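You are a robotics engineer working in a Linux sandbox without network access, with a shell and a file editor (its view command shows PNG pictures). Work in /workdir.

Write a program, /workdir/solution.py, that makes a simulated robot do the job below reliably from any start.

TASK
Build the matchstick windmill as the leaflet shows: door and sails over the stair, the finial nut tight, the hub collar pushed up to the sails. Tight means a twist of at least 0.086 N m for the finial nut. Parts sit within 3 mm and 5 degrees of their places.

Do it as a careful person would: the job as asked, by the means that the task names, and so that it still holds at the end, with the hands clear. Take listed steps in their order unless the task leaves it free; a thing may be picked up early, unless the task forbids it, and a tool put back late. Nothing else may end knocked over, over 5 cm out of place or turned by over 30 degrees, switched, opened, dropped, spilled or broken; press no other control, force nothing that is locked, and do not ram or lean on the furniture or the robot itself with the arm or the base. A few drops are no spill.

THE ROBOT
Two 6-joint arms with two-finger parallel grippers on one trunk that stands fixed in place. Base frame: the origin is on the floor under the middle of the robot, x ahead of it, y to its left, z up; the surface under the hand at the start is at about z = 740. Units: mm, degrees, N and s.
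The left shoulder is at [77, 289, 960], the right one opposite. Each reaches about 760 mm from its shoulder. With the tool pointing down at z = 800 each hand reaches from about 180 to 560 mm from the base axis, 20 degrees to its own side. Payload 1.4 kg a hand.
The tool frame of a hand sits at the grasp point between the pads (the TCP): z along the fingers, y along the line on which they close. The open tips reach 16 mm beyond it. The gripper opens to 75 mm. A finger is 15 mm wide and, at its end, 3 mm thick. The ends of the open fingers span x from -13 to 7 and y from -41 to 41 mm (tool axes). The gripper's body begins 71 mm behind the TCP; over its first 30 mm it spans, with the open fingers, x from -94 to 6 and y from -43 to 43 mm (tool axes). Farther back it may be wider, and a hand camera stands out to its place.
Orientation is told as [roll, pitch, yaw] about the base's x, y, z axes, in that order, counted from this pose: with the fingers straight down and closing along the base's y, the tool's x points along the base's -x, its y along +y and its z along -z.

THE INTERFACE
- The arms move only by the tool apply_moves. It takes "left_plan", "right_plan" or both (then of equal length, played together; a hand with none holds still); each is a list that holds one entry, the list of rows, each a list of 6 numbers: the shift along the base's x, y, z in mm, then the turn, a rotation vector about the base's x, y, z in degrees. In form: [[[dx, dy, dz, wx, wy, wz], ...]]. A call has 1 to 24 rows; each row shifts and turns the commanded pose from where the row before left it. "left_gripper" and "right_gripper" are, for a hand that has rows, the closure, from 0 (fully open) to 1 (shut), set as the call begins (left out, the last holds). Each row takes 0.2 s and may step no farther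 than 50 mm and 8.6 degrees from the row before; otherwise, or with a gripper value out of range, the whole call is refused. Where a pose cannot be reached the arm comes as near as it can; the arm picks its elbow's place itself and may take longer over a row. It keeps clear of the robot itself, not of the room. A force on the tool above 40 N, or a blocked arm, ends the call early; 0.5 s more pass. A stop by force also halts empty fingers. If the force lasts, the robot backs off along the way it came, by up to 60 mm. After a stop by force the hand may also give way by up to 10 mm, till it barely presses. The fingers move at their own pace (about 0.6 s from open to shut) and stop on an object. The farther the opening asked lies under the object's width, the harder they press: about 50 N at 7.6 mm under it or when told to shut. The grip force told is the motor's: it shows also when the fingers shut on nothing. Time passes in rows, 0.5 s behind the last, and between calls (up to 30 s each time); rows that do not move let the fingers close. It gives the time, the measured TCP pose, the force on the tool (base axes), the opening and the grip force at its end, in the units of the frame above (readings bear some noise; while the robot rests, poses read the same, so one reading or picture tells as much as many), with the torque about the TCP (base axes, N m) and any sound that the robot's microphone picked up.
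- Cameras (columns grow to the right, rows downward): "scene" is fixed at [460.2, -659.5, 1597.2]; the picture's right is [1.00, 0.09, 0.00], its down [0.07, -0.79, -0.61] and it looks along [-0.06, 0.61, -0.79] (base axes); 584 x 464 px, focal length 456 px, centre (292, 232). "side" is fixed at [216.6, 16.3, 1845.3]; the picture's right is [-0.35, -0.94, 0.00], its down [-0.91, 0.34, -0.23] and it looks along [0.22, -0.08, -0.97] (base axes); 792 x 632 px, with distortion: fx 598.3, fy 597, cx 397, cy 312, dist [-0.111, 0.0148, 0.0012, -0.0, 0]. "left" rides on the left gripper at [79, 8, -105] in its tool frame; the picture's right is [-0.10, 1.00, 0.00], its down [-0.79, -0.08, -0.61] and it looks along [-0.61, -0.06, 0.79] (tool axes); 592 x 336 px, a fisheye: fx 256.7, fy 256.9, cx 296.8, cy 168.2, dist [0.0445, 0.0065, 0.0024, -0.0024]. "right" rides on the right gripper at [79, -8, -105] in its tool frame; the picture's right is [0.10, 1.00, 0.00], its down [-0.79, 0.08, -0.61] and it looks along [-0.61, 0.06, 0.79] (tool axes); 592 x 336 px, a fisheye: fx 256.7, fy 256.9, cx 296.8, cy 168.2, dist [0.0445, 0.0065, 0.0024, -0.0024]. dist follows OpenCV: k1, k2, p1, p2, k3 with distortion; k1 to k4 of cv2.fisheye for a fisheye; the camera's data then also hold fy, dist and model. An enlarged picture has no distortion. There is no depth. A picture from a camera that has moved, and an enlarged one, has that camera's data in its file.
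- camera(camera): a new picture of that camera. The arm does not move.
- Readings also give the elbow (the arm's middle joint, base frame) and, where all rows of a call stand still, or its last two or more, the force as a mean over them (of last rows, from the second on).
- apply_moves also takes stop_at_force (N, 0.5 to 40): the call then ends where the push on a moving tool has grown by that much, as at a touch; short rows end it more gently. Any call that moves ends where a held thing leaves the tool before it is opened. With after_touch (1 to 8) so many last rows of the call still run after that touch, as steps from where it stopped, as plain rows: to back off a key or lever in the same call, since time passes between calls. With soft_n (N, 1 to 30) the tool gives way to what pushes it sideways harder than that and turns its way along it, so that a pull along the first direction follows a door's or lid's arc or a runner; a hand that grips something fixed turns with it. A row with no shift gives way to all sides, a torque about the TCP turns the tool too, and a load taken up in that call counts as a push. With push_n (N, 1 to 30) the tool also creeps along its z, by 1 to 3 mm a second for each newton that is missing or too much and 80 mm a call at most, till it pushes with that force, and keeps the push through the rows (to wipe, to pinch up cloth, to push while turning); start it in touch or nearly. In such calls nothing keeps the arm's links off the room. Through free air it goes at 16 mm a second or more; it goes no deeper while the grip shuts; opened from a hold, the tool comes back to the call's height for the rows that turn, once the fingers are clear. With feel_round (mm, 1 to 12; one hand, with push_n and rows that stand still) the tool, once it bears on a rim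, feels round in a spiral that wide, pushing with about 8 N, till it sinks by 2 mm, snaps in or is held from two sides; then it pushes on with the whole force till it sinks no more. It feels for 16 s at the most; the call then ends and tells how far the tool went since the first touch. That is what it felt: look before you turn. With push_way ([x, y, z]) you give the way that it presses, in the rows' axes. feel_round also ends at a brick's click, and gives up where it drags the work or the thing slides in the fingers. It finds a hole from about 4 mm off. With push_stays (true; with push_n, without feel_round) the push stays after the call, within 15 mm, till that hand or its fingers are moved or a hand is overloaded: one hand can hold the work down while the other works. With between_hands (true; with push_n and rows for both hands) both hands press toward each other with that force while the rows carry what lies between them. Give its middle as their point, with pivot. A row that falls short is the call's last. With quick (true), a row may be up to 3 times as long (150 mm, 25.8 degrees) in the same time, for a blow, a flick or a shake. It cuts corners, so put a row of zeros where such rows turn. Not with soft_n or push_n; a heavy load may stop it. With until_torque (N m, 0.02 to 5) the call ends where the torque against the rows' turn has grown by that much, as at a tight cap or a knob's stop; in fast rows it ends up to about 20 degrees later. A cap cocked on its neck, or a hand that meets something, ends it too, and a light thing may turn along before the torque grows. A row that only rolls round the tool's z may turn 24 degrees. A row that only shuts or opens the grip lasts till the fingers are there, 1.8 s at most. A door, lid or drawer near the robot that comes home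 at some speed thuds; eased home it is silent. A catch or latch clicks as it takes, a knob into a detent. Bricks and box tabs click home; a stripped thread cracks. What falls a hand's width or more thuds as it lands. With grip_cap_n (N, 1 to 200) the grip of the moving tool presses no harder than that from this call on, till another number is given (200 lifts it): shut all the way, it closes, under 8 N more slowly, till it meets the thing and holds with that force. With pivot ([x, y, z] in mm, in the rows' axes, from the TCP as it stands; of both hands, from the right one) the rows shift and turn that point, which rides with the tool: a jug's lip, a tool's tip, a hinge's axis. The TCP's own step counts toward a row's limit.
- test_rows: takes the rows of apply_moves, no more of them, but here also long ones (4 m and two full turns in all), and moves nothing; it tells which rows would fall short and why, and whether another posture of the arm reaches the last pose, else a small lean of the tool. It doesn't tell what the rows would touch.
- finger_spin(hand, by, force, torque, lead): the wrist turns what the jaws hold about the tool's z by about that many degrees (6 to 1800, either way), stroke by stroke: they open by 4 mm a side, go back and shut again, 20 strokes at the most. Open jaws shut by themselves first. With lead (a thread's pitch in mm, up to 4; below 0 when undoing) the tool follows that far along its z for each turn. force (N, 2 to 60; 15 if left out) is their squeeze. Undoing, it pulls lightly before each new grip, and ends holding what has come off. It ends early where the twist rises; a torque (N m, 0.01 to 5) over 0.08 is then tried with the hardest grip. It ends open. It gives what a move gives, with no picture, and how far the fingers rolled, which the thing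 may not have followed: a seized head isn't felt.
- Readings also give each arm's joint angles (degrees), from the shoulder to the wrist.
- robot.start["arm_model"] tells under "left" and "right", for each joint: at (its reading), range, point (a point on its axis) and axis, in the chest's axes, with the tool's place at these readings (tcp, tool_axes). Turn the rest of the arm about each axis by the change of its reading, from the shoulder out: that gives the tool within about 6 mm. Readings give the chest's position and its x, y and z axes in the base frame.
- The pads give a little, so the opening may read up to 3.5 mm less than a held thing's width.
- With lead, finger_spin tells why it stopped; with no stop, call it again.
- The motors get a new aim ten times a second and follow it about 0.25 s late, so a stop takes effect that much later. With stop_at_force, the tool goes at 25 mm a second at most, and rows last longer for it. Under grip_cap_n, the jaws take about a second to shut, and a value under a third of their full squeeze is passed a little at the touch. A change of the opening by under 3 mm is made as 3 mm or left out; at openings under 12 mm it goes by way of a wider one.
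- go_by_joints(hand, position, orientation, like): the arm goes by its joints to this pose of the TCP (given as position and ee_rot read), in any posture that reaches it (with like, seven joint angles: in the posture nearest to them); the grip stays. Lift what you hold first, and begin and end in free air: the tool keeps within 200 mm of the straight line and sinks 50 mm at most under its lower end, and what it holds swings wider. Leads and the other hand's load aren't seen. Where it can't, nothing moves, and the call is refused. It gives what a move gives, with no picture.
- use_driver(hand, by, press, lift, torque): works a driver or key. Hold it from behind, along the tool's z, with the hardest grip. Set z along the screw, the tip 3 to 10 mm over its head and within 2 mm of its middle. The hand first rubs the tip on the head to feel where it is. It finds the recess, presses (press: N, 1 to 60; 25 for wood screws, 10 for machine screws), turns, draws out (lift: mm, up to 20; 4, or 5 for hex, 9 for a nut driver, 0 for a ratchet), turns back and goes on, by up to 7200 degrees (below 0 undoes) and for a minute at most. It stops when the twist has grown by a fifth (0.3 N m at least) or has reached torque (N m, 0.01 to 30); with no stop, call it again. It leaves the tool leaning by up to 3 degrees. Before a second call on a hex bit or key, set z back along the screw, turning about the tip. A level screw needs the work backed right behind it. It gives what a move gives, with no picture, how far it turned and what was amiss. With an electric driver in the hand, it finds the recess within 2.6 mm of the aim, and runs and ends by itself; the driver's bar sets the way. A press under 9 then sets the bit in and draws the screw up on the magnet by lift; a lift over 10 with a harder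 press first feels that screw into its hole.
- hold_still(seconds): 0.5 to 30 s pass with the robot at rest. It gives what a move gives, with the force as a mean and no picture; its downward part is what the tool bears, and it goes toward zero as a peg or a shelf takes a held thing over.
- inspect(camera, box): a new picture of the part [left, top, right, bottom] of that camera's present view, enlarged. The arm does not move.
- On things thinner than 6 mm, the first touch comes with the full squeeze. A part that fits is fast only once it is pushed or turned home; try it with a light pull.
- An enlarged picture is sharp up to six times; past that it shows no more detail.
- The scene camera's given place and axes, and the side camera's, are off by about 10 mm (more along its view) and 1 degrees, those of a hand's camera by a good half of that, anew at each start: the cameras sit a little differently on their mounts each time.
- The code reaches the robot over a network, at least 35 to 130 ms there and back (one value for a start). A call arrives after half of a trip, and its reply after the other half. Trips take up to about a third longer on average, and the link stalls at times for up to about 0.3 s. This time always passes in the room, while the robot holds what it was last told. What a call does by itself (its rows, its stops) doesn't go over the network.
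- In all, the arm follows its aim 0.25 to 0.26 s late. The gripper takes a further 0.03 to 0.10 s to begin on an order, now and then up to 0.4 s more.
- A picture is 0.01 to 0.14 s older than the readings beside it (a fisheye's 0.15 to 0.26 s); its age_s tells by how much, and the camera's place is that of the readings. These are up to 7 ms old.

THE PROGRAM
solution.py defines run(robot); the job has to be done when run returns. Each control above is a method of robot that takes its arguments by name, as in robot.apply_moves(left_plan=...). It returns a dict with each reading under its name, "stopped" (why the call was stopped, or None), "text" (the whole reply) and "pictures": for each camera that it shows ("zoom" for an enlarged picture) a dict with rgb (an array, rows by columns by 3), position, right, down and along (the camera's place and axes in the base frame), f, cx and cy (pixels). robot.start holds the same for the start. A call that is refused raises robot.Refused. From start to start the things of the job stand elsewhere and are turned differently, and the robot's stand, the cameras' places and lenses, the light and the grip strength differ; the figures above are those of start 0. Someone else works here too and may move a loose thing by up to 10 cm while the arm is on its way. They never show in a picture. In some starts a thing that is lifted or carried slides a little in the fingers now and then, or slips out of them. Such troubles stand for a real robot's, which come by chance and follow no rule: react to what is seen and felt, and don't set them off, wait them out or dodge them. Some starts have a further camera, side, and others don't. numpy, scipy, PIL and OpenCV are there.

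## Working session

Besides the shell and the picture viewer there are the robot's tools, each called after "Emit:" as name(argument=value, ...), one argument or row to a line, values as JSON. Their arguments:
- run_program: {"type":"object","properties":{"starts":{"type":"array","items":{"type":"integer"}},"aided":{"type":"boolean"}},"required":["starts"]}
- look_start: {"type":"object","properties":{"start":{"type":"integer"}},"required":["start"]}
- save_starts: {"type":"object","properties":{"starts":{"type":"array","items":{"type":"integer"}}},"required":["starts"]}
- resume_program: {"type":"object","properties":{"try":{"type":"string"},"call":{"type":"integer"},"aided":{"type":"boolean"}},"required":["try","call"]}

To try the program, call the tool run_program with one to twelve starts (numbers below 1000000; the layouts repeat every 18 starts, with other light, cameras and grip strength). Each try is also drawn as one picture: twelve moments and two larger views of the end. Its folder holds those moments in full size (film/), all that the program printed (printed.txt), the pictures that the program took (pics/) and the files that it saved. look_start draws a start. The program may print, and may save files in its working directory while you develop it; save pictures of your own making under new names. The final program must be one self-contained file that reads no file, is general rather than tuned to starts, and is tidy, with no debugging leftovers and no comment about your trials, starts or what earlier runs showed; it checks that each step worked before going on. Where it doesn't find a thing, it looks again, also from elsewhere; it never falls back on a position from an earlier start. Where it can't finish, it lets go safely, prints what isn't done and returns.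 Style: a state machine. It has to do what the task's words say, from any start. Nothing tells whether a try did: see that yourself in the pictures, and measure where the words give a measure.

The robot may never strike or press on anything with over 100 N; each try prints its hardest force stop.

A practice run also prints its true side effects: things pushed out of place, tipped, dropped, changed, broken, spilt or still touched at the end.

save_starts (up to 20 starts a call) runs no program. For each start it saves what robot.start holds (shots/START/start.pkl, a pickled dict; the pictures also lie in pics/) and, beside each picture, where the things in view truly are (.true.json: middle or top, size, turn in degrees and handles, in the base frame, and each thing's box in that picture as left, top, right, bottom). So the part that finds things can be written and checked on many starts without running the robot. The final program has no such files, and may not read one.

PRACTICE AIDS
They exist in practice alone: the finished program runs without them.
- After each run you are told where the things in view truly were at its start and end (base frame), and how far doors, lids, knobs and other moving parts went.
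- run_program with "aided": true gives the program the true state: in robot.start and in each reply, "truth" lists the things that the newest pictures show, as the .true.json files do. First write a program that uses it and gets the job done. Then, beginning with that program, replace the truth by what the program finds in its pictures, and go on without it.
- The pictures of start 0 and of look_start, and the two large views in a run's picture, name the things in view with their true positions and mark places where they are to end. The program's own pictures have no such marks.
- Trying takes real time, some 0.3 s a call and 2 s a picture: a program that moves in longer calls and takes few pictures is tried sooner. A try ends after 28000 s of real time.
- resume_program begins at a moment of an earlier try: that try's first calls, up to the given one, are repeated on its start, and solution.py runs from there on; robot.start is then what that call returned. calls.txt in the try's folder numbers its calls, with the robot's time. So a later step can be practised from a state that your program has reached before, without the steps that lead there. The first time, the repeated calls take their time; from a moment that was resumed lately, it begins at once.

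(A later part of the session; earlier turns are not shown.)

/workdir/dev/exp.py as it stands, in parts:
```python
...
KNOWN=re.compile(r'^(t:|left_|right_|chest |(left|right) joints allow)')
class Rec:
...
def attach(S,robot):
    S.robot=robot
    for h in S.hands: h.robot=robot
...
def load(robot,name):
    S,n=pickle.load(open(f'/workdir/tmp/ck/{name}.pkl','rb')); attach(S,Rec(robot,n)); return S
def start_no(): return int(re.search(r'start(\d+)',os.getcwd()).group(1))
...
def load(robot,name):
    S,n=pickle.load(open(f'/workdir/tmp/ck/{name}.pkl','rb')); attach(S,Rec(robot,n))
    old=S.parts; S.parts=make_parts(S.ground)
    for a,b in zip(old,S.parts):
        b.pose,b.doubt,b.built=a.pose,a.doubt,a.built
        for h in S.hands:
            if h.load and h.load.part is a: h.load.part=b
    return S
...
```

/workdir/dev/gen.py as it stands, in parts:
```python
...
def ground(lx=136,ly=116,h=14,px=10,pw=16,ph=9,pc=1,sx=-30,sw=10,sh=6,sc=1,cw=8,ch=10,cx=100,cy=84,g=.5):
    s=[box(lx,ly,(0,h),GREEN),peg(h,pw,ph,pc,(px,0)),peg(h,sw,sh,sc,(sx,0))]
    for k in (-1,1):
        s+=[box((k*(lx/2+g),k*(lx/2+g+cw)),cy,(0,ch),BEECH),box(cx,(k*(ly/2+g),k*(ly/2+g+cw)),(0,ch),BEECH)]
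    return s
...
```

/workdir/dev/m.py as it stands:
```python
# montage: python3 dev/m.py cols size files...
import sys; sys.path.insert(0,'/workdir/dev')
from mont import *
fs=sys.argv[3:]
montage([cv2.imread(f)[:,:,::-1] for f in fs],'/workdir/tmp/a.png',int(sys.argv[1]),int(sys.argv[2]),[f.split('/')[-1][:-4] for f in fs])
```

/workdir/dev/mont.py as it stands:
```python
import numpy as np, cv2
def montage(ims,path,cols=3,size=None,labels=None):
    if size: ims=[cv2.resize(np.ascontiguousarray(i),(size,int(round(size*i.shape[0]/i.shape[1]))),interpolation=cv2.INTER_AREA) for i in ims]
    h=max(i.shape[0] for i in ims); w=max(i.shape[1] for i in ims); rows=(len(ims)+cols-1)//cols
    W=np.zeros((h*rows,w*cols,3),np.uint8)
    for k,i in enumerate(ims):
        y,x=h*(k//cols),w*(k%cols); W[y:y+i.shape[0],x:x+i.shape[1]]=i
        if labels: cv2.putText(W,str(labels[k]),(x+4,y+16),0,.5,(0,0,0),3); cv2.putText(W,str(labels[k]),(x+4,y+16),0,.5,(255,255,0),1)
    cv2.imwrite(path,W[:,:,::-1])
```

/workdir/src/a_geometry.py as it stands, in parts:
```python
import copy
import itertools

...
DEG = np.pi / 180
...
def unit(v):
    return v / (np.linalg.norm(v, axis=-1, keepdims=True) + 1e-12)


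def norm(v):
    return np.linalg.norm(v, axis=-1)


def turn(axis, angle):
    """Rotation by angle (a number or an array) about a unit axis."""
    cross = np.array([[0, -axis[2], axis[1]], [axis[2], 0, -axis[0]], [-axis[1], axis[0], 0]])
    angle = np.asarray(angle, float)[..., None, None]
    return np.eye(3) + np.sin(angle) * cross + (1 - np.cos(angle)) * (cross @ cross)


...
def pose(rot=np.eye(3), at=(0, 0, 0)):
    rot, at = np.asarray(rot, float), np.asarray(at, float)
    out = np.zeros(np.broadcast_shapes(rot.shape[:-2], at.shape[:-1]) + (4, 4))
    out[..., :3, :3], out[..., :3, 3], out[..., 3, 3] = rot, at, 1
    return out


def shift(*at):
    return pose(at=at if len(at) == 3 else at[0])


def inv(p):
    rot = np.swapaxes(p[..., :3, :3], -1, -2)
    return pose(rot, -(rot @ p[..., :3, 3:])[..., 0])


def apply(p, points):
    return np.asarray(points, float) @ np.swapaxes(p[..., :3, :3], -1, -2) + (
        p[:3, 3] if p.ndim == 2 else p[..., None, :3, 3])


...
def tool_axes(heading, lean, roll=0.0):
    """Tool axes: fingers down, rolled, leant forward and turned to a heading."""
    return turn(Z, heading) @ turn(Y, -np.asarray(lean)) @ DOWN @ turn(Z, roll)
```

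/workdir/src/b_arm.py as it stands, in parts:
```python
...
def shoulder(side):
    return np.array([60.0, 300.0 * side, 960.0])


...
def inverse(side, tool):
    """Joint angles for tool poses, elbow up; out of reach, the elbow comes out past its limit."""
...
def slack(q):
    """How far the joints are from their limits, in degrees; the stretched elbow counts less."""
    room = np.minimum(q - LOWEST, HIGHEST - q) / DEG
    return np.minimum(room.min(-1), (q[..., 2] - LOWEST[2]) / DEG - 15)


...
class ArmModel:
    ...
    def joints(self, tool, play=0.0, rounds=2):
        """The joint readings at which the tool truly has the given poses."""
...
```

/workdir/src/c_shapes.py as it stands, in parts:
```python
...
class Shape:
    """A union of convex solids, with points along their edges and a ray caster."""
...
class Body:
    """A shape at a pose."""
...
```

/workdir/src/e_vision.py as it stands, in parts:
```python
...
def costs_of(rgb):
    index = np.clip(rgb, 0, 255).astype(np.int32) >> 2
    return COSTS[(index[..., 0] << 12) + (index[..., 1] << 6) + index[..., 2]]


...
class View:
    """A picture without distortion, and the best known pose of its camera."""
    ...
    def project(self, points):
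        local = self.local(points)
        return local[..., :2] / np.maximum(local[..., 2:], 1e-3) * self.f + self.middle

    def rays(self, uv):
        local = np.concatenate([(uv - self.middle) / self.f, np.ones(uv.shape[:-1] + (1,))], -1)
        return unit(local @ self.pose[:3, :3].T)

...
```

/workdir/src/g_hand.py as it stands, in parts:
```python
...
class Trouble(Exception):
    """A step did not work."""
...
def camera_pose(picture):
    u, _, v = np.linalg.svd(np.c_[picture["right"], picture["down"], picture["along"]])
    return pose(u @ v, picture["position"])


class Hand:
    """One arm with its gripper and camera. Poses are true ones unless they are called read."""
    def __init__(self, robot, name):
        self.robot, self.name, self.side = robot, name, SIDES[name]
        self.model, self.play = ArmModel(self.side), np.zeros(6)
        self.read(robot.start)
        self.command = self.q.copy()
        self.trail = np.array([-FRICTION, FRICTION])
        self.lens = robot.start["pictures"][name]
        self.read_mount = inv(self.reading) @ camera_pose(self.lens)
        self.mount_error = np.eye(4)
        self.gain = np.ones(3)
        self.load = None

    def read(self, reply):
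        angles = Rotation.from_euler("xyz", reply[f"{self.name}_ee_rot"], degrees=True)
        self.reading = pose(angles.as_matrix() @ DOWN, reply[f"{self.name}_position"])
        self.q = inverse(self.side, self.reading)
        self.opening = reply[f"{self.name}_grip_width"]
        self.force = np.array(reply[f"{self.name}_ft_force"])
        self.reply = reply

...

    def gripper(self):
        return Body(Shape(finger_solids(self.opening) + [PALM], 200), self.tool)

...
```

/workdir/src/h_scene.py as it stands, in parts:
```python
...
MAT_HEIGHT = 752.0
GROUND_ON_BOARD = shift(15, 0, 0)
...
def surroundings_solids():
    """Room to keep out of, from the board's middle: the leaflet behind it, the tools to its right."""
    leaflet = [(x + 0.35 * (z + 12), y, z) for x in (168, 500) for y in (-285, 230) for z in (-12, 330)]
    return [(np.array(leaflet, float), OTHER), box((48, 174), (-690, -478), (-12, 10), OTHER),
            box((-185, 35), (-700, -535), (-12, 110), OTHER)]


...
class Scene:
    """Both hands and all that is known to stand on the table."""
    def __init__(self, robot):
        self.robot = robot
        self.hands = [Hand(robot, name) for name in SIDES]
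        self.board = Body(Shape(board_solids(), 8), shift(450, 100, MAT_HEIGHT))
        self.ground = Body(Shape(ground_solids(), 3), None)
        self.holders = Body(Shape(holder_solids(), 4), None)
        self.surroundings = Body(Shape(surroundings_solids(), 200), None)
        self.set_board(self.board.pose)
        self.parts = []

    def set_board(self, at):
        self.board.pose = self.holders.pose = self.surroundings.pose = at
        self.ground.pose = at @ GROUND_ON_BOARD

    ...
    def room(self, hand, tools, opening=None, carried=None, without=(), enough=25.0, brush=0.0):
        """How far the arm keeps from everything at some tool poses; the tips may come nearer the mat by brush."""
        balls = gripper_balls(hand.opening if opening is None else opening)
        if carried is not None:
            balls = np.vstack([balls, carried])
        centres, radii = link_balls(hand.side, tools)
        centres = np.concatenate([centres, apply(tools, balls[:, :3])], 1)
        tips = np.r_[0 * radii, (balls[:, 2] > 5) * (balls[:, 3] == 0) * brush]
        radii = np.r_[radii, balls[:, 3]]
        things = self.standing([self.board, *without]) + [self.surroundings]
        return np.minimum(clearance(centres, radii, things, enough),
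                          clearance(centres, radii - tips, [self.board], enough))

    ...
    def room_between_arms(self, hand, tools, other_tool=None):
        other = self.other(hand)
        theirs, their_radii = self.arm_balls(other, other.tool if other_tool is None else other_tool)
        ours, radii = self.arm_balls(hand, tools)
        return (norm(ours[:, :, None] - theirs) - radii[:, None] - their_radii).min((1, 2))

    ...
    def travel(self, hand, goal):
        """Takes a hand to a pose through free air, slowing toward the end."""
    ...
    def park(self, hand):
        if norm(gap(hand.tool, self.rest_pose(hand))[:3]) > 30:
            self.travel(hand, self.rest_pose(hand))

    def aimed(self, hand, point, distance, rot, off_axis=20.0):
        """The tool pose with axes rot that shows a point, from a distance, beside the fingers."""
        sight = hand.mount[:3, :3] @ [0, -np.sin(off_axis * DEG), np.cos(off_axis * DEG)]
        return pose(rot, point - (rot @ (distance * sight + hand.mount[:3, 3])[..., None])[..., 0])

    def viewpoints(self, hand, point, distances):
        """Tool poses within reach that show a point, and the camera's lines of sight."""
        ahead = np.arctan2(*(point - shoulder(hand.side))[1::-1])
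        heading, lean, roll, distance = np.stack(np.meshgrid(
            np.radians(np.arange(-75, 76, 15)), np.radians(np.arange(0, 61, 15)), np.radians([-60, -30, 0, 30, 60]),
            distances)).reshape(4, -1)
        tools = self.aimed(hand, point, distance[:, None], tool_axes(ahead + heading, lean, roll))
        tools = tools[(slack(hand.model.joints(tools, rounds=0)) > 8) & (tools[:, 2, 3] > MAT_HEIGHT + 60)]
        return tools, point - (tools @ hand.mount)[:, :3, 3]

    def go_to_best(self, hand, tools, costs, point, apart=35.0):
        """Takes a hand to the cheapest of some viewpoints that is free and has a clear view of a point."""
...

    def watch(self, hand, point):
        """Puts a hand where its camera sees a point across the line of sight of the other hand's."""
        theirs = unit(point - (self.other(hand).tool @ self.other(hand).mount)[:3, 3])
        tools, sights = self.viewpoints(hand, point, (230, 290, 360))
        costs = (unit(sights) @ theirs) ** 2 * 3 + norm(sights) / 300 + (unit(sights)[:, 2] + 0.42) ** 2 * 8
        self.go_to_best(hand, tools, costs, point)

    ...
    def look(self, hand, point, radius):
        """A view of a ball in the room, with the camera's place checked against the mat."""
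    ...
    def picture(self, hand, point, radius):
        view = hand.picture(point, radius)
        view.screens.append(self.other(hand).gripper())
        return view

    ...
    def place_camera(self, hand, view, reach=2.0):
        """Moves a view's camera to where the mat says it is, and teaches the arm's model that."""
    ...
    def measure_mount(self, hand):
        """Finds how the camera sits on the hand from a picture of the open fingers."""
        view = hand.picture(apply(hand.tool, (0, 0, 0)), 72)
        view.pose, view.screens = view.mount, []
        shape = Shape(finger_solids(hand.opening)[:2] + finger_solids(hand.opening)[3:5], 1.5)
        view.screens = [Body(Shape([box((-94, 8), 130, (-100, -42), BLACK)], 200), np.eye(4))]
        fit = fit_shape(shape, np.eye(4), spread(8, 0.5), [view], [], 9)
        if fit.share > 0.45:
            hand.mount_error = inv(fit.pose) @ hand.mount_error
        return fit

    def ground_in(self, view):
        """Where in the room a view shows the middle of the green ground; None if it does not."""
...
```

```bash
cd /workdir && python3 - <<'E'
import re
p='src/h_scene.py'; s=open(p).read()
s=s.replace('''        self.surroundings = Body(Shape(surroundings_solids(), 200), None)
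        self.set_board(self.board.pose)
        self.parts = []
''','''        self.surroundings = Body(Shape(surroundings_solids(), 200), None)
        self.unseen = Body(Shape([box(700, 1400, (-12, 140), OTHER)], 200), None)
        self.keep_out = [self.surroundings, self.unseen]
        self.set_board(self.board.pose)
        self.parts = []
''')
s=s.replace("self.holders.pose = self.surroundings.pose = at","self.holders.pose = self.surroundings.pose = self.unseen.pose = at")
s=s.replace("*without]) + [self.surroundings]","*without]) + self.keep_out")
s=s.replace('''        ahead = np.arctan2(*(point - shoulder(hand.side))[1::-1])
        heading, lean''','''        heading, lean''').replace("tool_axes(ahead + heading, lean, roll)","tool_axes(hand.bearing(point) + heading, lean, roll)")
s=s.replace('''    def watch(self, hand, point):''','''    def look_along(self, hand, point, sight, distances):
        """Puts a hand where its camera sees a point as nearly as it can along a line of sight."""
        tools, sights = self.viewpoints(hand, point, distances)
        self.go_to_best(hand, tools, 4 * norm(unit(sights) - unit(sight)) + norm(sights) / 300, point)

    def watch(self, hand, point):''')
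s+='''
    def find_ground(self, hand):
        """Looks for the ground, first where the board is taken to be and then all round."""
        for aside in ((0, 0), (0, 160), (0, -160), (-110, 0), (90, 0), (-110, 200), (-110, -200)):
            point = self.ground.pose[:3, 3] + (*aside, 12)
            tool = self.aimed(hand, point, 380, tool_axes(hand.bearing(point), 15 * DEG), 18)
            if slack(hand.model.joints(tool)) > 3 and self.room_between_arms(hand, tool[None])[0] > 30:
                self.travel(hand, tool)
                if not hand.mount_known:
                    self.measure_mount(hand)
                found = self.ground_in(hand.picture(point, 330))
                view = None if found is None else hand.picture(found, 140)
                if view and self.ground_in(view) is not None:
                    yield view, self.ground_in(view)

    def calibrate(self, hand):
        """Ties a hand's readings to the board, from pictures of the ground taken in several postures."""
        for view, found in self.find_ground(hand):
            if hand is self.hands[0]:
                self.set_board(shift(*found[:2], MAT_HEIGHT) @ inv(GROUND_ON_BOARD))
            point = self.ground.pose[:3, 3] + 12 * Z
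            hand.model.x[:3] += point - found
            view.pose, view.screens[0].pose = shift(point - found) @ view.pose, hand.tool
            if self.place_camera(hand, view, 14):
                break
        else:
            raise Trouble(f"the {hand.name} camera does not find the ground")
        for aside, lean, roll in ((0, 20, 0), (0, 40, 0), (30, 35, 0), (-30, 35, 0), (0, 30, 50), (0, 30, -50)):
            tool = self.aimed(hand, point, 330, tool_axes(hand.bearing(point) + aside * DEG, lean * DEG, roll * DEG))
            if slack(hand.model.joints(tool)) > 3 and self.room(hand, tool[None])[0] > 10:
                with contextlib.suppress(NoWay):
                    self.travel(hand, tool)
                    self.place_camera(hand, self.picture(hand, point, 120), 6)
'''
s=s.replace('''            hand.mount_error = inv(fit.pose) @ hand.mount_error
        return fit
''','''            hand.mount_error, hand.mount_known = inv(fit.pose) @ hand.mount_error, True
        return fit
''')
open(p,'w').write(s)
p='src/g_hand.py'; s=open(p).read()
s=s.replace("        self.mount_error = np.eye(4)\n","        self.mount_error, self.mount_known = np.eye(4), False\n")
s=s.replace('''    def gripper(self):''','''    def bearing(self, point):
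        """The heading from the shoulder toward a point."""
        return np.arctan2(*(point - shoulder(self.side))[1::-1])

    def gripper(self):''')
open(p,'w').write(s)
p='src/a_geometry.py'; s=open(p).read()
s=s.replace("import copy\n","import contextlib\nimport copy\n")
open(p,'w').write(s)
E
cat > solution.py <<'E'
import sys; sys.path.insert(0,'/workdir/dev')
from exp import *
@guarded
def run(robot):
    t0=time.time()
    S=Scene(Rec(robot)); V=[]
    for h in S.hands:
        S.calibrate(h); print(h.name,h.mount_known,len(h.model.sightings),h.gain,S.board.pose[:3,3],time.time()-t0); S.park(h)
    out=[]
    for h in S.hands:
        for k,(x,y) in enumerate(((110,85),(-110,85),(-110,255),(110,255),(110,425),(-110,425))):
            P=apply(S.board.pose,(x,y*h.side,0)); sight=turn(Z,h.bearing(P))@[.6,0,-.8]
            try: S.look_along(h,P,sight,(380,430))
            except Trouble as e: print(x,y,e); continue
            v=S.look(h,P,150); out.append('%.2f/%d'%(v.fit.share,v.fit.count)); v.rgb=v.rgb.round().clip(0,255).astype(np.uint8); v.closed={}; v.lines=None; V.append(v)
        S.park(h)
    print(' '.join(out),S.robot.n,'%.0fs'%(time.time()-t0)); r=S.robot; attach(S,None); pickle.dump((S,V),open(f'/workdir/tmp/survey_{start_no()}.pkl','wb')); attach(S,r)
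    if start_no()==0:
        h=S.hands[0]; r=robot.apply_moves(left_plan=[[[0,0,45,0,0,0]]*20]); print(r['stopped'],'|',[l for l in r['text'].split('\n') if not KNOWN.match(l)])
E
```

```text
(no output)
```

Emit:
run_program(
  starts=[0,1,2,3],
)

```text
start 0: the program ran to its end; ended at 86 s after 58 calls; force stops 0; side effects: none; picture: runs/033_start0/film.png
truly, at the start (base frame, mm): door tier middle [522.0, 294.0, 772.0], turned -36.0 degrees; wide tier middle [306.0, 31.0, 768.0], turned -115.0 degrees; mill gallery middle [343.0, 188.0, 766.0], turned 92.0 degrees; medium tier middle [562.0, 138.0, 772.0], turned -32.0 degrees; narrow tier middle [513.0, 434.0, 772.0], turned -128.0 degrees; door stair middle [599.0, 263.0, 758.0], turned -99.0 degrees; mill head middle [529.0, -172.0, 781.0], turned -40.0 degrees; mill roof middle [594.0, -401.0, 759.0], turned 0.0 degrees; tail vane middle [543.0, -335.0, 778.0], turned -90.0 degrees; wind shaft middle [401.0, -110.0, 760.0], turned -90.0 degrees; sail arm middle [493.0, -302.0, 764.0], turned -94.0 degrees; sail arm middle [374.0, -245.0, 818.0], turned 178.0 degrees; hub collar middle [374.0, -340.0, 763.0], turned -90.0 degrees; finial nut middle [557.0, -95.0, 761.0], turned -7.0 degrees; rubbing cork middle [319.0, -532.0, 771.0], turned -90.0 degrees; burnisher middle [389.0, -532.0, 779.0], turned -90.0 degrees
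truly, at the end (base frame, mm): door tier middle [522.0, 294.0, 772.0], turned -36.0 degrees; wide tier middle [306.0, 31.0, 768.0], turned -115.0 degrees; mill gallery middle [343.0, 188.0, 766.0], turned 92.0 degrees; medium tier middle [562.0, 138.0, 772.0], turned -32.0 degrees; narrow tier middle [513.0, 434.0, 772.0], turned -128.0 degrees; door stair middle [599.0, 263.0, 758.0], turned -99.0 degrees; mill head middle [529.0, -172.0, 781.0], turned -40.0 degrees; mill roof middle [594.0, -401.0, 759.0], turned 0.0 degrees; tail vane middle [543.0, -335.0, 778.0], turned -90.0 degrees; wind shaft middle [401.0, -110.0, 760.0], turned -90.0 degrees; sail arm middle [493.0, -302.0, 764.0], turned -94.0 degrees; sail arm middle [374.0, -245.0, 818.0], turned 178.0 degrees; hub collar middle [374.0, -340.0, 763.0], turned -90.0 degrees; finial nut middle [557.0, -95.0, 761.0], turned -7.0 degrees; rubbing cork middle [319.0, -532.0, 771.0], turned -90.0 degrees; burnisher middle [389.0, -532.0, 779.0], turned -90.0 degrees
left True 6 [0.99 0.99 1.02] [483.55  14.09 752.  ] 14.456994771957397
right True 6 [0.95 0.99 1.06] [483.55  14.09 752.  ] 31.41982674598694
0.89/602 0.85/874 0.83/545 0.77/391 0.80/184 0.80/311 0.83/559 0.82/836 0.74/495 0.69/349 0.73/167 0.59/238 57 58s
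None | ['left hand out of reach, approached as far as the arm can: row 2 (row 2: joint 4 at its end (1 is at the shoulder); short by 27.0 mm and 0.0 degrees)']

start 1: the program ran to its end; ended at 32 s after 24 calls; force stops 0; side effects: none; picture: runs/033_start1/film.png
truly, at the start (base frame, mm): door tier middle [329.0, 268.0, 772.0], turned -16.0 degrees; wide tier middle [306.0, 130.0, 768.0], turned -59.0 degrees; mill gallery middle [566.0, 171.0, 766.0], turned -178.0 degrees; medium tier middle [455.0, 230.0, 772.0], turned 174.0 degrees; narrow tier middle [514.0, 413.0, 772.0], turned -40.0 degrees; door stair middle [347.0, 380.0, 758.0], turned 103.0 degrees; mill head middle [306.0, -56.0, 778.0], turned 100.0 degrees; mill roof middle [363.0, -163.0, 763.0], turned -71.0 degrees; tail vane middle [543.0, -335.0, 778.0], turned -90.0 degrees; wind shaft middle [400.0, -110.0, 760.0], turned -90.0 degrees; sail arm middle [539.0, -220.0, 764.0], turned -11.0 degrees; sail arm middle [374.0, -245.0, 818.0], turned -6.0 degrees; hub collar middle [374.0, -340.0, 763.0], turned -90.0 degrees; finial nut middle [467.0, -102.0, 761.0], turned 18.0 degrees; windmill kit board middle [474.0, 30.0, 759.0], turned -90.0 degrees; mill ground middle [489.0, 30.0, 763.0], turned -90.0 degrees
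truly, at the end (base frame, mm): door tier middle [329.0, 268.0, 772.0], turned -16.0 degrees; wide tier middle [306.0, 130.0, 768.0], turned -59.0 degrees; mill gallery middle [566.0, 171.0, 766.0], turned -178.0 degrees; medium tier middle [455.0, 230.0, 772.0], turned 174.0 degrees; narrow tier middle [514.0, 413.0, 772.0], turned -40.0 degrees; door stair middle [347.0, 380.0, 758.0], turned 103.0 degrees; mill head middle [306.0, -56.0, 778.0], turned 100.0 degrees; mill roof middle [363.0, -163.0, 763.0], turned -71.0 degrees; tail vane middle [543.0, -335.0, 778.0], turned -90.0 degrees; wind shaft middle [400.0, -110.0, 760.0], turned -90.0 degrees; sail arm middle [539.0, -220.0, 764.0], turned -11.0 degrees; sail arm middle [374.0, -245.0, 818.0], turned -6.0 degrees; hub collar middle [374.0, -340.0, 763.0], turned -90.0 degrees; finial nut middle [467.0, -102.0, 761.0], turned 18.0 degrees; rubbing cork middle [319.0, -532.0, 771.0], turned -90.0 degrees; burnisher middle [389.0, -532.0, 779.0], turned -90.0 degrees
left True 6 [1.02 0.98 0.99] [479.53  13.97 752.  ] 15.862723588943481
         ~^^^^^^^
  File "solution.py", line 8, in run
    S.calibrate(h); print(h.name,h.mount_known,len(h.model.sightings),h.gain,S.board.pose[:3,3],time.time()-t0); S.park(h)
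    ~~~~~~~~~~~^^^
  File "/workdir/src/h_scene.py", line 275, in calibrate
    raise Trouble(f"the {hand.name} camera does not find the ground")
g_hand.Trouble: the right camera does not find the ground

CK 033_start1 crash 24

start 2: the program ran to its end; ended at 85 s after 56 calls; force stops 0; side effects: none; picture: runs/033_start2/film.png
truly, at the start (base frame, mm): door tier middle [506.0, 104.0, 772.0], turned 84.0 degrees; wide tier middle [346.0, 259.0, 772.0], turned -177.0 degrees; mill gallery middle [335.0, 486.0, 766.0], turned 75.0 degrees; medium tier middle [246.0, 42.0, 772.0], turned 73.0 degrees; narrow tier middle [228.0, 516.0, 768.0], turned 51.0 degrees; door stair middle [273.0, 356.0, 758.0], turned 97.0 degrees; mill head middle [210.0, -70.0, 778.0], turned 155.0 degrees; mill roof middle [464.0, -168.0, 763.0], turned -134.0 degrees; tail vane middle [443.0, -285.0, 778.0], turned -90.0 degrees; wind shaft middle [300.0, -60.0, 760.0], turned -90.0 degrees; sail arm middle [378.0, -171.0, 764.0], turned -56.0 degrees; sail arm middle [274.0, -195.0, 818.0], turned 5.0 degrees; hub collar middle [274.0, -290.0, 763.0], turned -90.0 degrees; finial nut middle [312.0, -169.0, 761.0], turned 15.0 degrees; mill ground middle [389.0, 80.0, 763.0], turned -90.0 degrees; windmill kit board middle [374.0, 80.0, 759.0], turned -90.0 degrees
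truly, at the end (base frame, mm): door tier middle [506.0, 104.0, 772.0], turned 84.0 degrees; wide tier middle [346.0, 259.0, 772.0], turned -177.0 degrees; mill gallery middle [335.0, 486.0, 766.0], turned 75.0 degrees; medium tier middle [246.0, 42.0, 772.0], turned 73.0 degrees; narrow tier middle [228.0, 516.0, 768.0], turned 51.0 degrees; door stair middle [273.0, 356.0, 758.0], turned 97.0 degrees; mill head middle [210.0, -70.0, 778.0], turned 155.0 degrees; mill roof middle [464.0, -168.0, 763.0], turned -134.0 degrees; tail vane middle [443.0, -285.0, 778.0], turned -90.0 degrees; wind shaft middle [300.0, -60.0, 760.0], turned -90.0 degrees; sail arm middle [378.0, -171.0, 764.0], turned -56.0 degrees; sail arm middle [274.0, -195.0, 818.0], turned 5.0 degrees; hub collar middle [274.0, -290.0, 763.0], turned -90.0 degrees; finial nut middle [312.0, -169.0, 761.0], turned 15.0 degrees; burnisher middle [289.0, -482.0, 779.0], turned -90.0 degrees; rubbing cork middle [219.0, -482.0, 771.0], turned -90.0 degrees
left True 6 [0.97 0.98 1.05] [365.33 100.43 752.  ] 15.847792625427246
right True 5 [1.   0.97 1.03] [365.33 100.43 752.  ] 32.35714554786682
0.84/514 0.76/775 0.79/393 0.86/400 0.89/178 0.75/251 0.89/646 0.83/822 0.84/651 0.83/432 0.82/204 0.68/304 56 60s

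start 3: the program ran to its end; ended at 84 s after 54 calls; force stops 0; side effects: none; picture: runs/033_start3/film.png
truly, at the start (base frame, mm): door tier middle [480.0, 299.0, 772.0], turned 127.0 degrees; wide tier middle [256.0, 157.0, 772.0], turned 103.0 degrees; mill gallery middle [472.0, 484.0, 766.0], turned 152.0 degrees; medium tier middle [203.0, 431.0, 767.0], turned 104.0 degrees; narrow tier middle [278.0, 563.0, 772.0], turned -4.0 degrees; door stair middle [377.0, 392.0, 758.0], turned -152.0 degrees; mill head middle [343.0, -298.0, 760.0], turned -98.0 degrees; mill roof middle [452.0, -254.0, 759.0], turned 63.0 degrees; tail vane middle [443.0, -185.0, 778.0], turned -90.0 degrees; wind shaft middle [300.0, 40.0, 760.0], turned -90.0 degrees; sail arm middle [565.0, -173.0, 743.0], turned -101.0 degrees; sail arm middle [274.0, -95.0, 818.0], turned -165.0 degrees; hub collar middle [274.0, -190.0, 763.0], turned -90.0 degrees; finial nut middle [520.0, 175.0, 761.0], turned 122.0 degrees; burnisher middle [289.0, -382.0, 779.0], turned -90.0 degrees; wax brush middle [369.0, -462.0, 785.0], turned -90.0 degrees
truly, at the end (base frame, mm): door tier middle [480.0, 299.0, 772.0], turned 127.0 degrees; wide tier middle [256.0, 157.0, 772.0], turned 103.0 degrees; mill gallery middle [472.0, 484.0, 766.0], turned 152.0 degrees; medium tier middle [203.0, 431.0, 767.0], turned 104.0 degrees; narrow tier middle [278.0, 563.0, 772.0], turned -4.0 degrees; door stair middle [377.0, 392.0, 758.0], turned -152.0 degrees; mill head middle [343.0, -298.0, 760.0], turned -98.0 degrees; mill roof middle [452.0, -254.0, 759.0], turned 63.0 degrees; tail vane middle [443.0, -185.0, 778.0], turned -90.0 degrees; wind shaft middle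 [300.0, 40.0, 760.0], turned -90.0 degrees; sail arm middle [565.0, -173.0, 743.0], turned -101.0 degrees; sail arm middle [274.0, -95.0, 818.0], turned -165.0 degrees; hub collar middle [274.0, -190.0, 763.0], turned -90.0 degrees; finial nut middle [520.0, 175.0, 761.0], turned 122.0 degrees; burnisher middle [289.0, -382.0, 779.0], turned -90.0 degrees; rubbing cork middle [219.0, -382.0, 771.0], turned -90.0 degrees
left True 6 [1.   0.98 1.03] [365.23 172.4  752.  ] 15.808721780776978
right True 5 [0.96 0.99 1.05] [365.23 172.4  752.  ] 30.548792600631714
  <33 apply_moves> left hand out of reach, approached as far as the arm can: row 5 (row 5: the arm would meet the robot's body; short by 3.0 mm and 3.0 degrees)
0.85/511 0.83/853 0.86/432 0.72/337 0.71/142 0.79/235 0.84/629 0.85/846 0.87/714 0.90/493 0.87/229 0.79/393 54 56s
```

```bash
cd /workdir && cat > dev/ex.py <<'E'
import sys; sys.path.insert(0,'/workdir/dev')
from exp import *
E
ls runs/033_start1/pics/*.png | xargs -n1 basename | tr '\n' ' '; cat runs/033_start3/calls.txt | sed -n 28,36p; python3 dev/m.py 4 400 $(ls runs/033_start1/pics/*zoom.png | tail -8)
```

```text
000_left.png 000_right.png 000_scene.png 000_side.png 002_zoom.png 003_zoom.png 004_zoom.png 006_zoom.png 009_zoom.png 011_zoom.png 014_zoom.png 017_zoom.png 021_zoom.png 022_zoom.png 024_zoom.png 026_zoom.png 029_zoom.png 28 46.8 s apply_moves
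29 49.2 s apply_moves
30 49.4 s inspect
31 52.1 s apply_moves
32 52.3 s inspect
33 54.1 s apply_moves
34 54.3 s inspect
35 57.0 s apply_moves
36 57.2 s inspect
```

View /workdir/tmp/a.png

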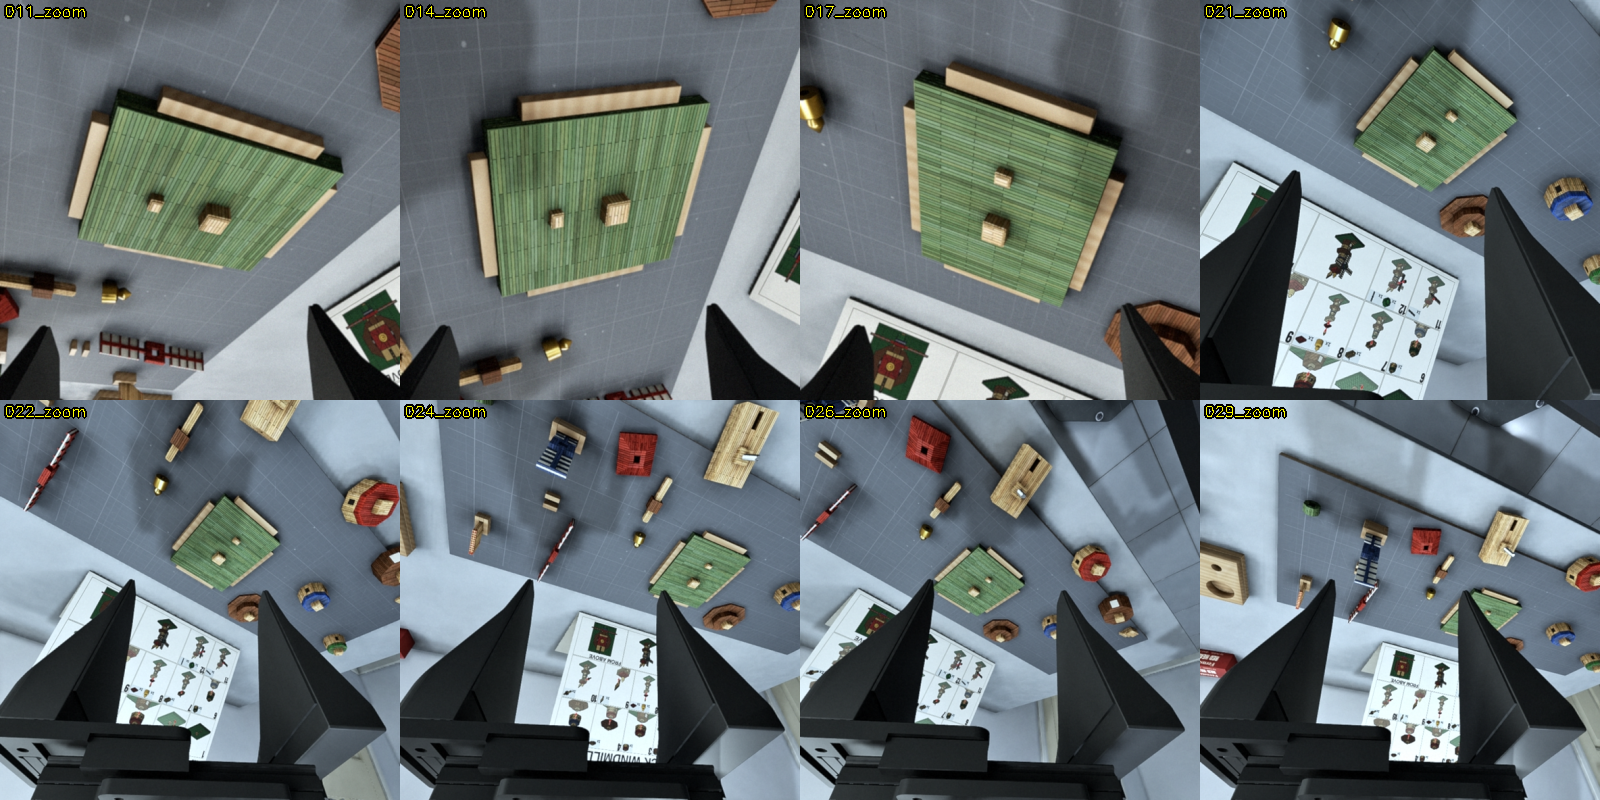

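```bash
cd /workdir && export OMP_NUM_THREADS=1 OPENBLAS_NUM_THREADS=1 && python3 - <<'E'
import sys; sys.path.insert(0,'dev')
from exp import *
im=cv2.imread('runs/033_start1/pics/022_zoom.png')[:,:,::-1].astype(np.float32)
b=cv2.GaussianBlur(im,(0,0),2); c=costs_of(b); print(b[200,330],c[200,330].round(1),b[230,330],b[100,330], (c.argmin(2)==GREEN).sum())
for i in range(18):
    s=pickle.load(open(f'shots/{i}/start.pkl','rb')); o=[]
    for h in('left','right'):
        r=s['pictures'][h]['rgb'].reshape(-1,3).astype(float); r=r[(r.mean(1)>60)&(r.max(1)<245)]; o.append(np.median(r/r.mean(1,keepdims=True),0))
    print(i,*o)
S,V=pickle.load(open('tmp/survey_3.pkl','rb'))
for v in V[:6]:
    T=v.pose@inv(v.mount); print(v.pose[:3,3],T[:3,3],T[:3,2],inverse(1,T)/DEG)
E
```

```text
[ 79.9  105.22  76.65] [5.3 5.2 4.8 1.8 5.1 5.1 6.3 6.1 7.  5.5 5.6 6.1 6.4 6.6 3. ] [68.09 66.1  42.9 ] [ 86.25  97.69 109.13] 12886
0 [0.99 1.   1.01] [1.03 0.99 0.98]
1 [0.95 1.   1.05] [0.89 1.01 1.1 ]
2 [1.   1.01 0.99] [0.98 1.02 0.99]
3 [0.97 1.01 1.02] [1.   1.01 0.98]
4 [0.99 1.   1.01] [1.02 1.   0.99]
5 [1.06 0.99 0.95] [1.02 1.   0.98]
6 [0.99 1.   1.01] [0.99 1.01 1.  ]
7 [1. 1. 1.] [0.98 1.01 1.01]
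8 [1.02 1.02 0.96] [1.07 1.   0.93]
9 [0.97 1.02 1.02] [0.97 1.01 1.02]
10 [1.02 1.01 0.97] [1.02 1.01 0.96]
11 [1.01 1.   0.99] [0.99 1.01 1.  ]
12 [1.01 1.   0.98] [1.02 1.   0.97]
13 [0.98 1.01 1.01] [0.96 1.02 1.02]
14 [0.99 0.99 1.03] [0.97 0.99 1.03]
15 [1.02 1.02 0.96] [0.99 1.02 0.98]
16 [1.   0.99 1.  ] [0.98 0.99 1.02]
17 [0.98 0.99 1.03] [0.98 1.   1.01]
[ 271.91  290.54 1071.99] [370.82 273.44 988.53] [ 0.24 -0.02 -0.97] [ 4.86  5.31 96.3  64.39 89.79 -0.6 ]
[  55.06  312.28 1073.62] [153.71 284.01 992.94] [ 0.26 -0.05 -0.96] [  9.9  -44.16 127.79  80.8   89.59  -2.  ]
[  60.42  284.54 1056.19] [155.4  305.65 969.16] [ 0.18  0.31 -0.93] [ 23.73 -36.1  132.37  80.97 110.73  21.85]
[ 248.11  340.45 1054.97] [347.77 337.95 970.69] [ 0.28  0.26 -0.92] [  3.73  -1.96 110.16  55.89 106.11 -14.3 ]
[ 286.66  445.46 1056.29] [382.6  473.08 972.18] [ 0.19  0.33 -0.93] [-19.54  13.19  93.19  56.23 104.22 -19.66]
[ 130.74  387.99 1055.86] [211.2  449.02 973.14] [ 0.07  0.39 -0.92] [-29.16 -18.91 123.28  60.54 107.62  -8.4 ]
```

```bash
cd /workdir && export OMP_NUM_THREADS=1 OPENBLAS_NUM_THREADS=1 && python3 - <<'E'
import sys; sys.path.insert(0,'dev')
from exp import *
ims=[]
for i in (0,3,5,9):
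    s=pickle.load(open(f'shots/{i}/start.pkl','rb')); p=s['pictures']['scene']; v=View(p,camera_pose(p)); im=cv2.resize(p['rgb'],None,fx=1.5,fy=1.5).copy()
    for so in [box((-110,110),800,(835,893),0),box((-20,20),40,(893,1500),0),box((10,110),(250,350),(893,1005),0),box((10,110),(-350,-250),(893,1005),0)]:
        sh=Shape([so],8)
        for u in v.project(sh.edge_points)*1.5: cv2.circle(im,tuple(u.round().astype(int)),1,(255,255,0),-1)
    cv2.imwrite(f'tmp/b{i}.png',im[:,:,::-1])
E
python3 dev/m.py 2 800 tmp/b0.png tmp/b3.png tmp/b5.png tmp/b9.png
```

```text
(no output)
```

View /workdir/tmp/a.png

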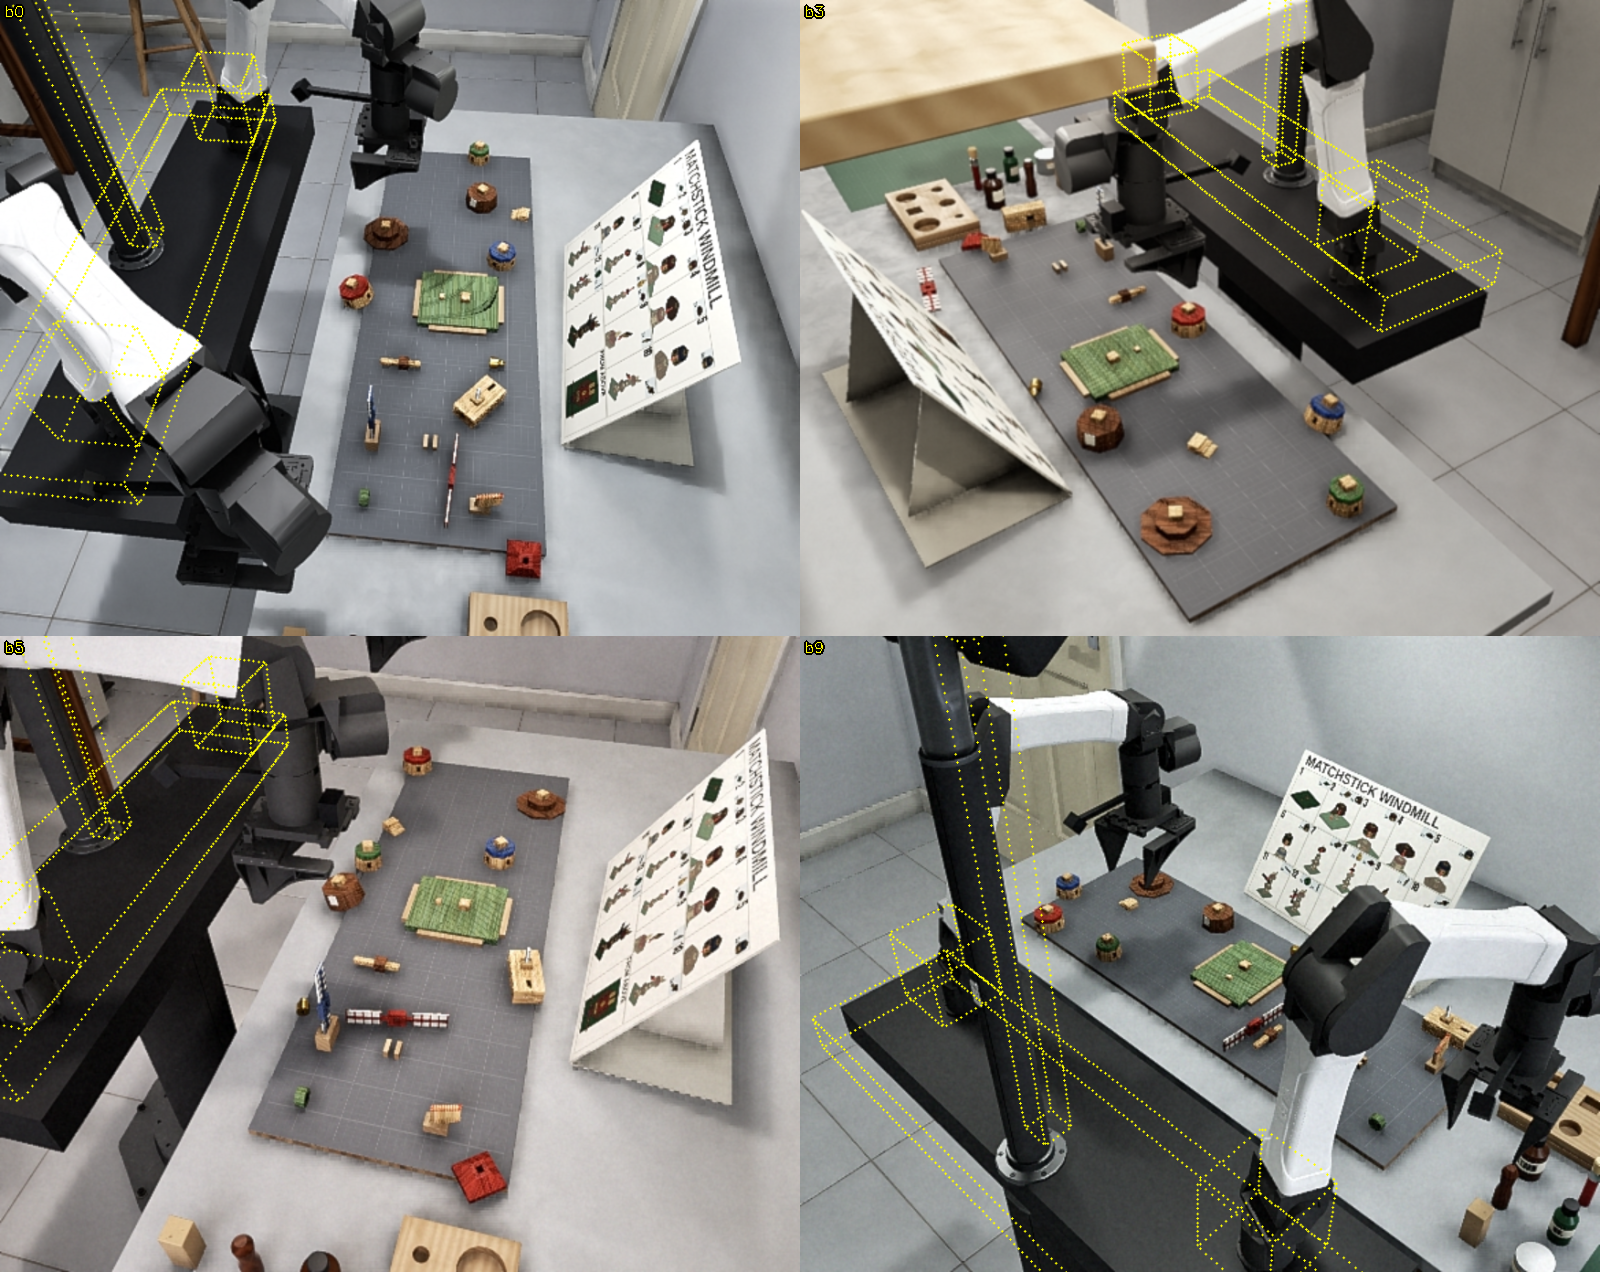

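```bash
cd /workdir && export OMP_NUM_THREADS=1 OPENBLAS_NUM_THREADS=1 && python3 - <<'E'
import sys; sys.path.insert(0,'dev')
from exp import *
V={}
for i in (0,3,5,9):
    s=pickle.load(open(f'shots/{i}/start.pkl','rb')); p=s['pictures']['scene']; V[i]=View(p,camera_pose(p))
def tri(obs):
    A=np.zeros((3,3)); b=np.zeros(3)
    for i,u in obs.items():
        d=V[i].rays(np.array(u,float)/1.37); P=np.eye(3)-np.outer(d,d); A+=P; b+=P@V[i].pose[:3,3]
    return np.linalg.solve(A,b)
print(tri({0:(313,110),3:(552,347)}),tri({0:(196,102),3:(687,294),9:(46,374)}),tri({0:(313,135),3:(553,383)}))
print(tri({0:(134,252),3:(487,176),5:(90,197),9:(230,520)}))
E
cat > solution.py <<'E'
import sys; sys.path.insert(0,'/workdir/dev')
from exp import *
@guarded
def run(robot):
    h=Hand(robot,'left'); out=[]; rng=np.random.default_rng(0); cur=h.reading
    for k in range(420):
        T=pose(tool_axes(rng.uniform(-70,70)*DEG,rng.uniform(-15,50)*DEG,rng.uniform(-90,90)*DEG),(rng.uniform(150,300),rng.uniform(60,520),rng.uniform(750,1050) if k%3==0 else rng.uniform(750,800)))
        if slack(inverse(1,T))<4: continue
        g=gap(cur,T)/np.r_[1,1,1,DEG,DEG,DEG]
        t=robot.test_rows(left_plan=[[g.tolist()]])['text']; out.append((T,t))
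    pickle.dump(out,open('/workdir/tmp/body.pkl','wb')); print(len(out),sum('body' in t for _,t in out)); print([t for _,t in out if 'body' in t][0][:400]); print([t for _,t in out if 'body' not in t][0][:300])
E
```

```text
[182.28 421.98 850.45] [-57.22 428.03 851.72] [174.7  425.7  786.69]
[-31.1   -0.88 864.31]
```

Emit:
run_program(
  starts=[0],
)

```text
start 0: the program ran to its end; ended at 25 s after 296 calls; force stops 0; side effects: none; picture: runs/034_start0/film.png
truly, at the start (base frame, mm): door tier middle [522.0, 294.0, 772.0], turned -36.0 degrees; wide tier middle [306.0, 31.0, 768.0], turned -115.0 degrees; mill gallery middle [343.0, 188.0, 766.0], turned 92.0 degrees; medium tier middle [562.0, 138.0, 772.0], turned -32.0 degrees; narrow tier middle [513.0, 434.0, 772.0], turned -128.0 degrees; door stair middle [599.0, 263.0, 758.0], turned -99.0 degrees; mill head middle [529.0, -172.0, 781.0], turned -40.0 degrees; mill roof middle [594.0, -401.0, 759.0], turned 0.0 degrees; tail vane middle [543.0, -335.0, 778.0], turned -90.0 degrees; wind shaft middle [401.0, -110.0, 760.0], turned -90.0 degrees; sail arm middle [493.0, -302.0, 764.0], turned -94.0 degrees; sail arm middle [374.0, -245.0, 818.0], turned 178.0 degrees; hub collar middle [374.0, -340.0, 763.0], turned -90.0 degrees; finial nut middle [557.0, -95.0, 761.0], turned -7.0 degrees; rubbing cork middle [319.0, -532.0, 771.0], turned -90.0 degrees; burnisher middle [389.0, -532.0, 779.0], turned -90.0 degrees
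truly, at the end (base frame, mm): door tier middle [522.0, 294.0, 772.0], turned -36.0 degrees; wide tier middle [306.0, 31.0, 768.0], turned -115.0 degrees; mill gallery middle [343.0, 188.0, 766.0], turned 92.0 degrees; medium tier middle [562.0, 138.0, 772.0], turned -32.0 degrees; narrow tier middle [513.0, 434.0, 772.0], turned -128.0 degrees; door stair middle [599.0, 263.0, 758.0], turned -99.0 degrees; mill head middle [529.0, -172.0, 781.0], turned -40.0 degrees; mill roof middle [594.0, -401.0, 759.0], turned 0.0 degrees; tail vane middle [543.0, -335.0, 778.0], turned -90.0 degrees; wind shaft middle [401.0, -110.0, 760.0], turned -90.0 degrees; sail arm middle [493.0, -302.0, 764.0], turned -94.0 degrees; sail arm middle [374.0, -245.0, 818.0], turned 178.0 degrees; hub collar middle [374.0, -340.0, 763.0], turned -90.0 degrees; finial nut middle [557.0, -95.0, 761.0], turned -7.0 degrees; rubbing cork middle [319.0, -532.0, 771.0], turned -90.0 degrees; burnisher middle [389.0, -532.0, 779.0], turned -90.0 degrees
296 122
left hand would fall short: row 1 (row 1: the arm would meet the robot's body; short by 86.0 mm and 7.0 degrees; no clear posture reaches the last pose from here; it does with the tool turned by [-13.0, -1.0, -8.0] degrees about the base axes)
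every row is in reach
```

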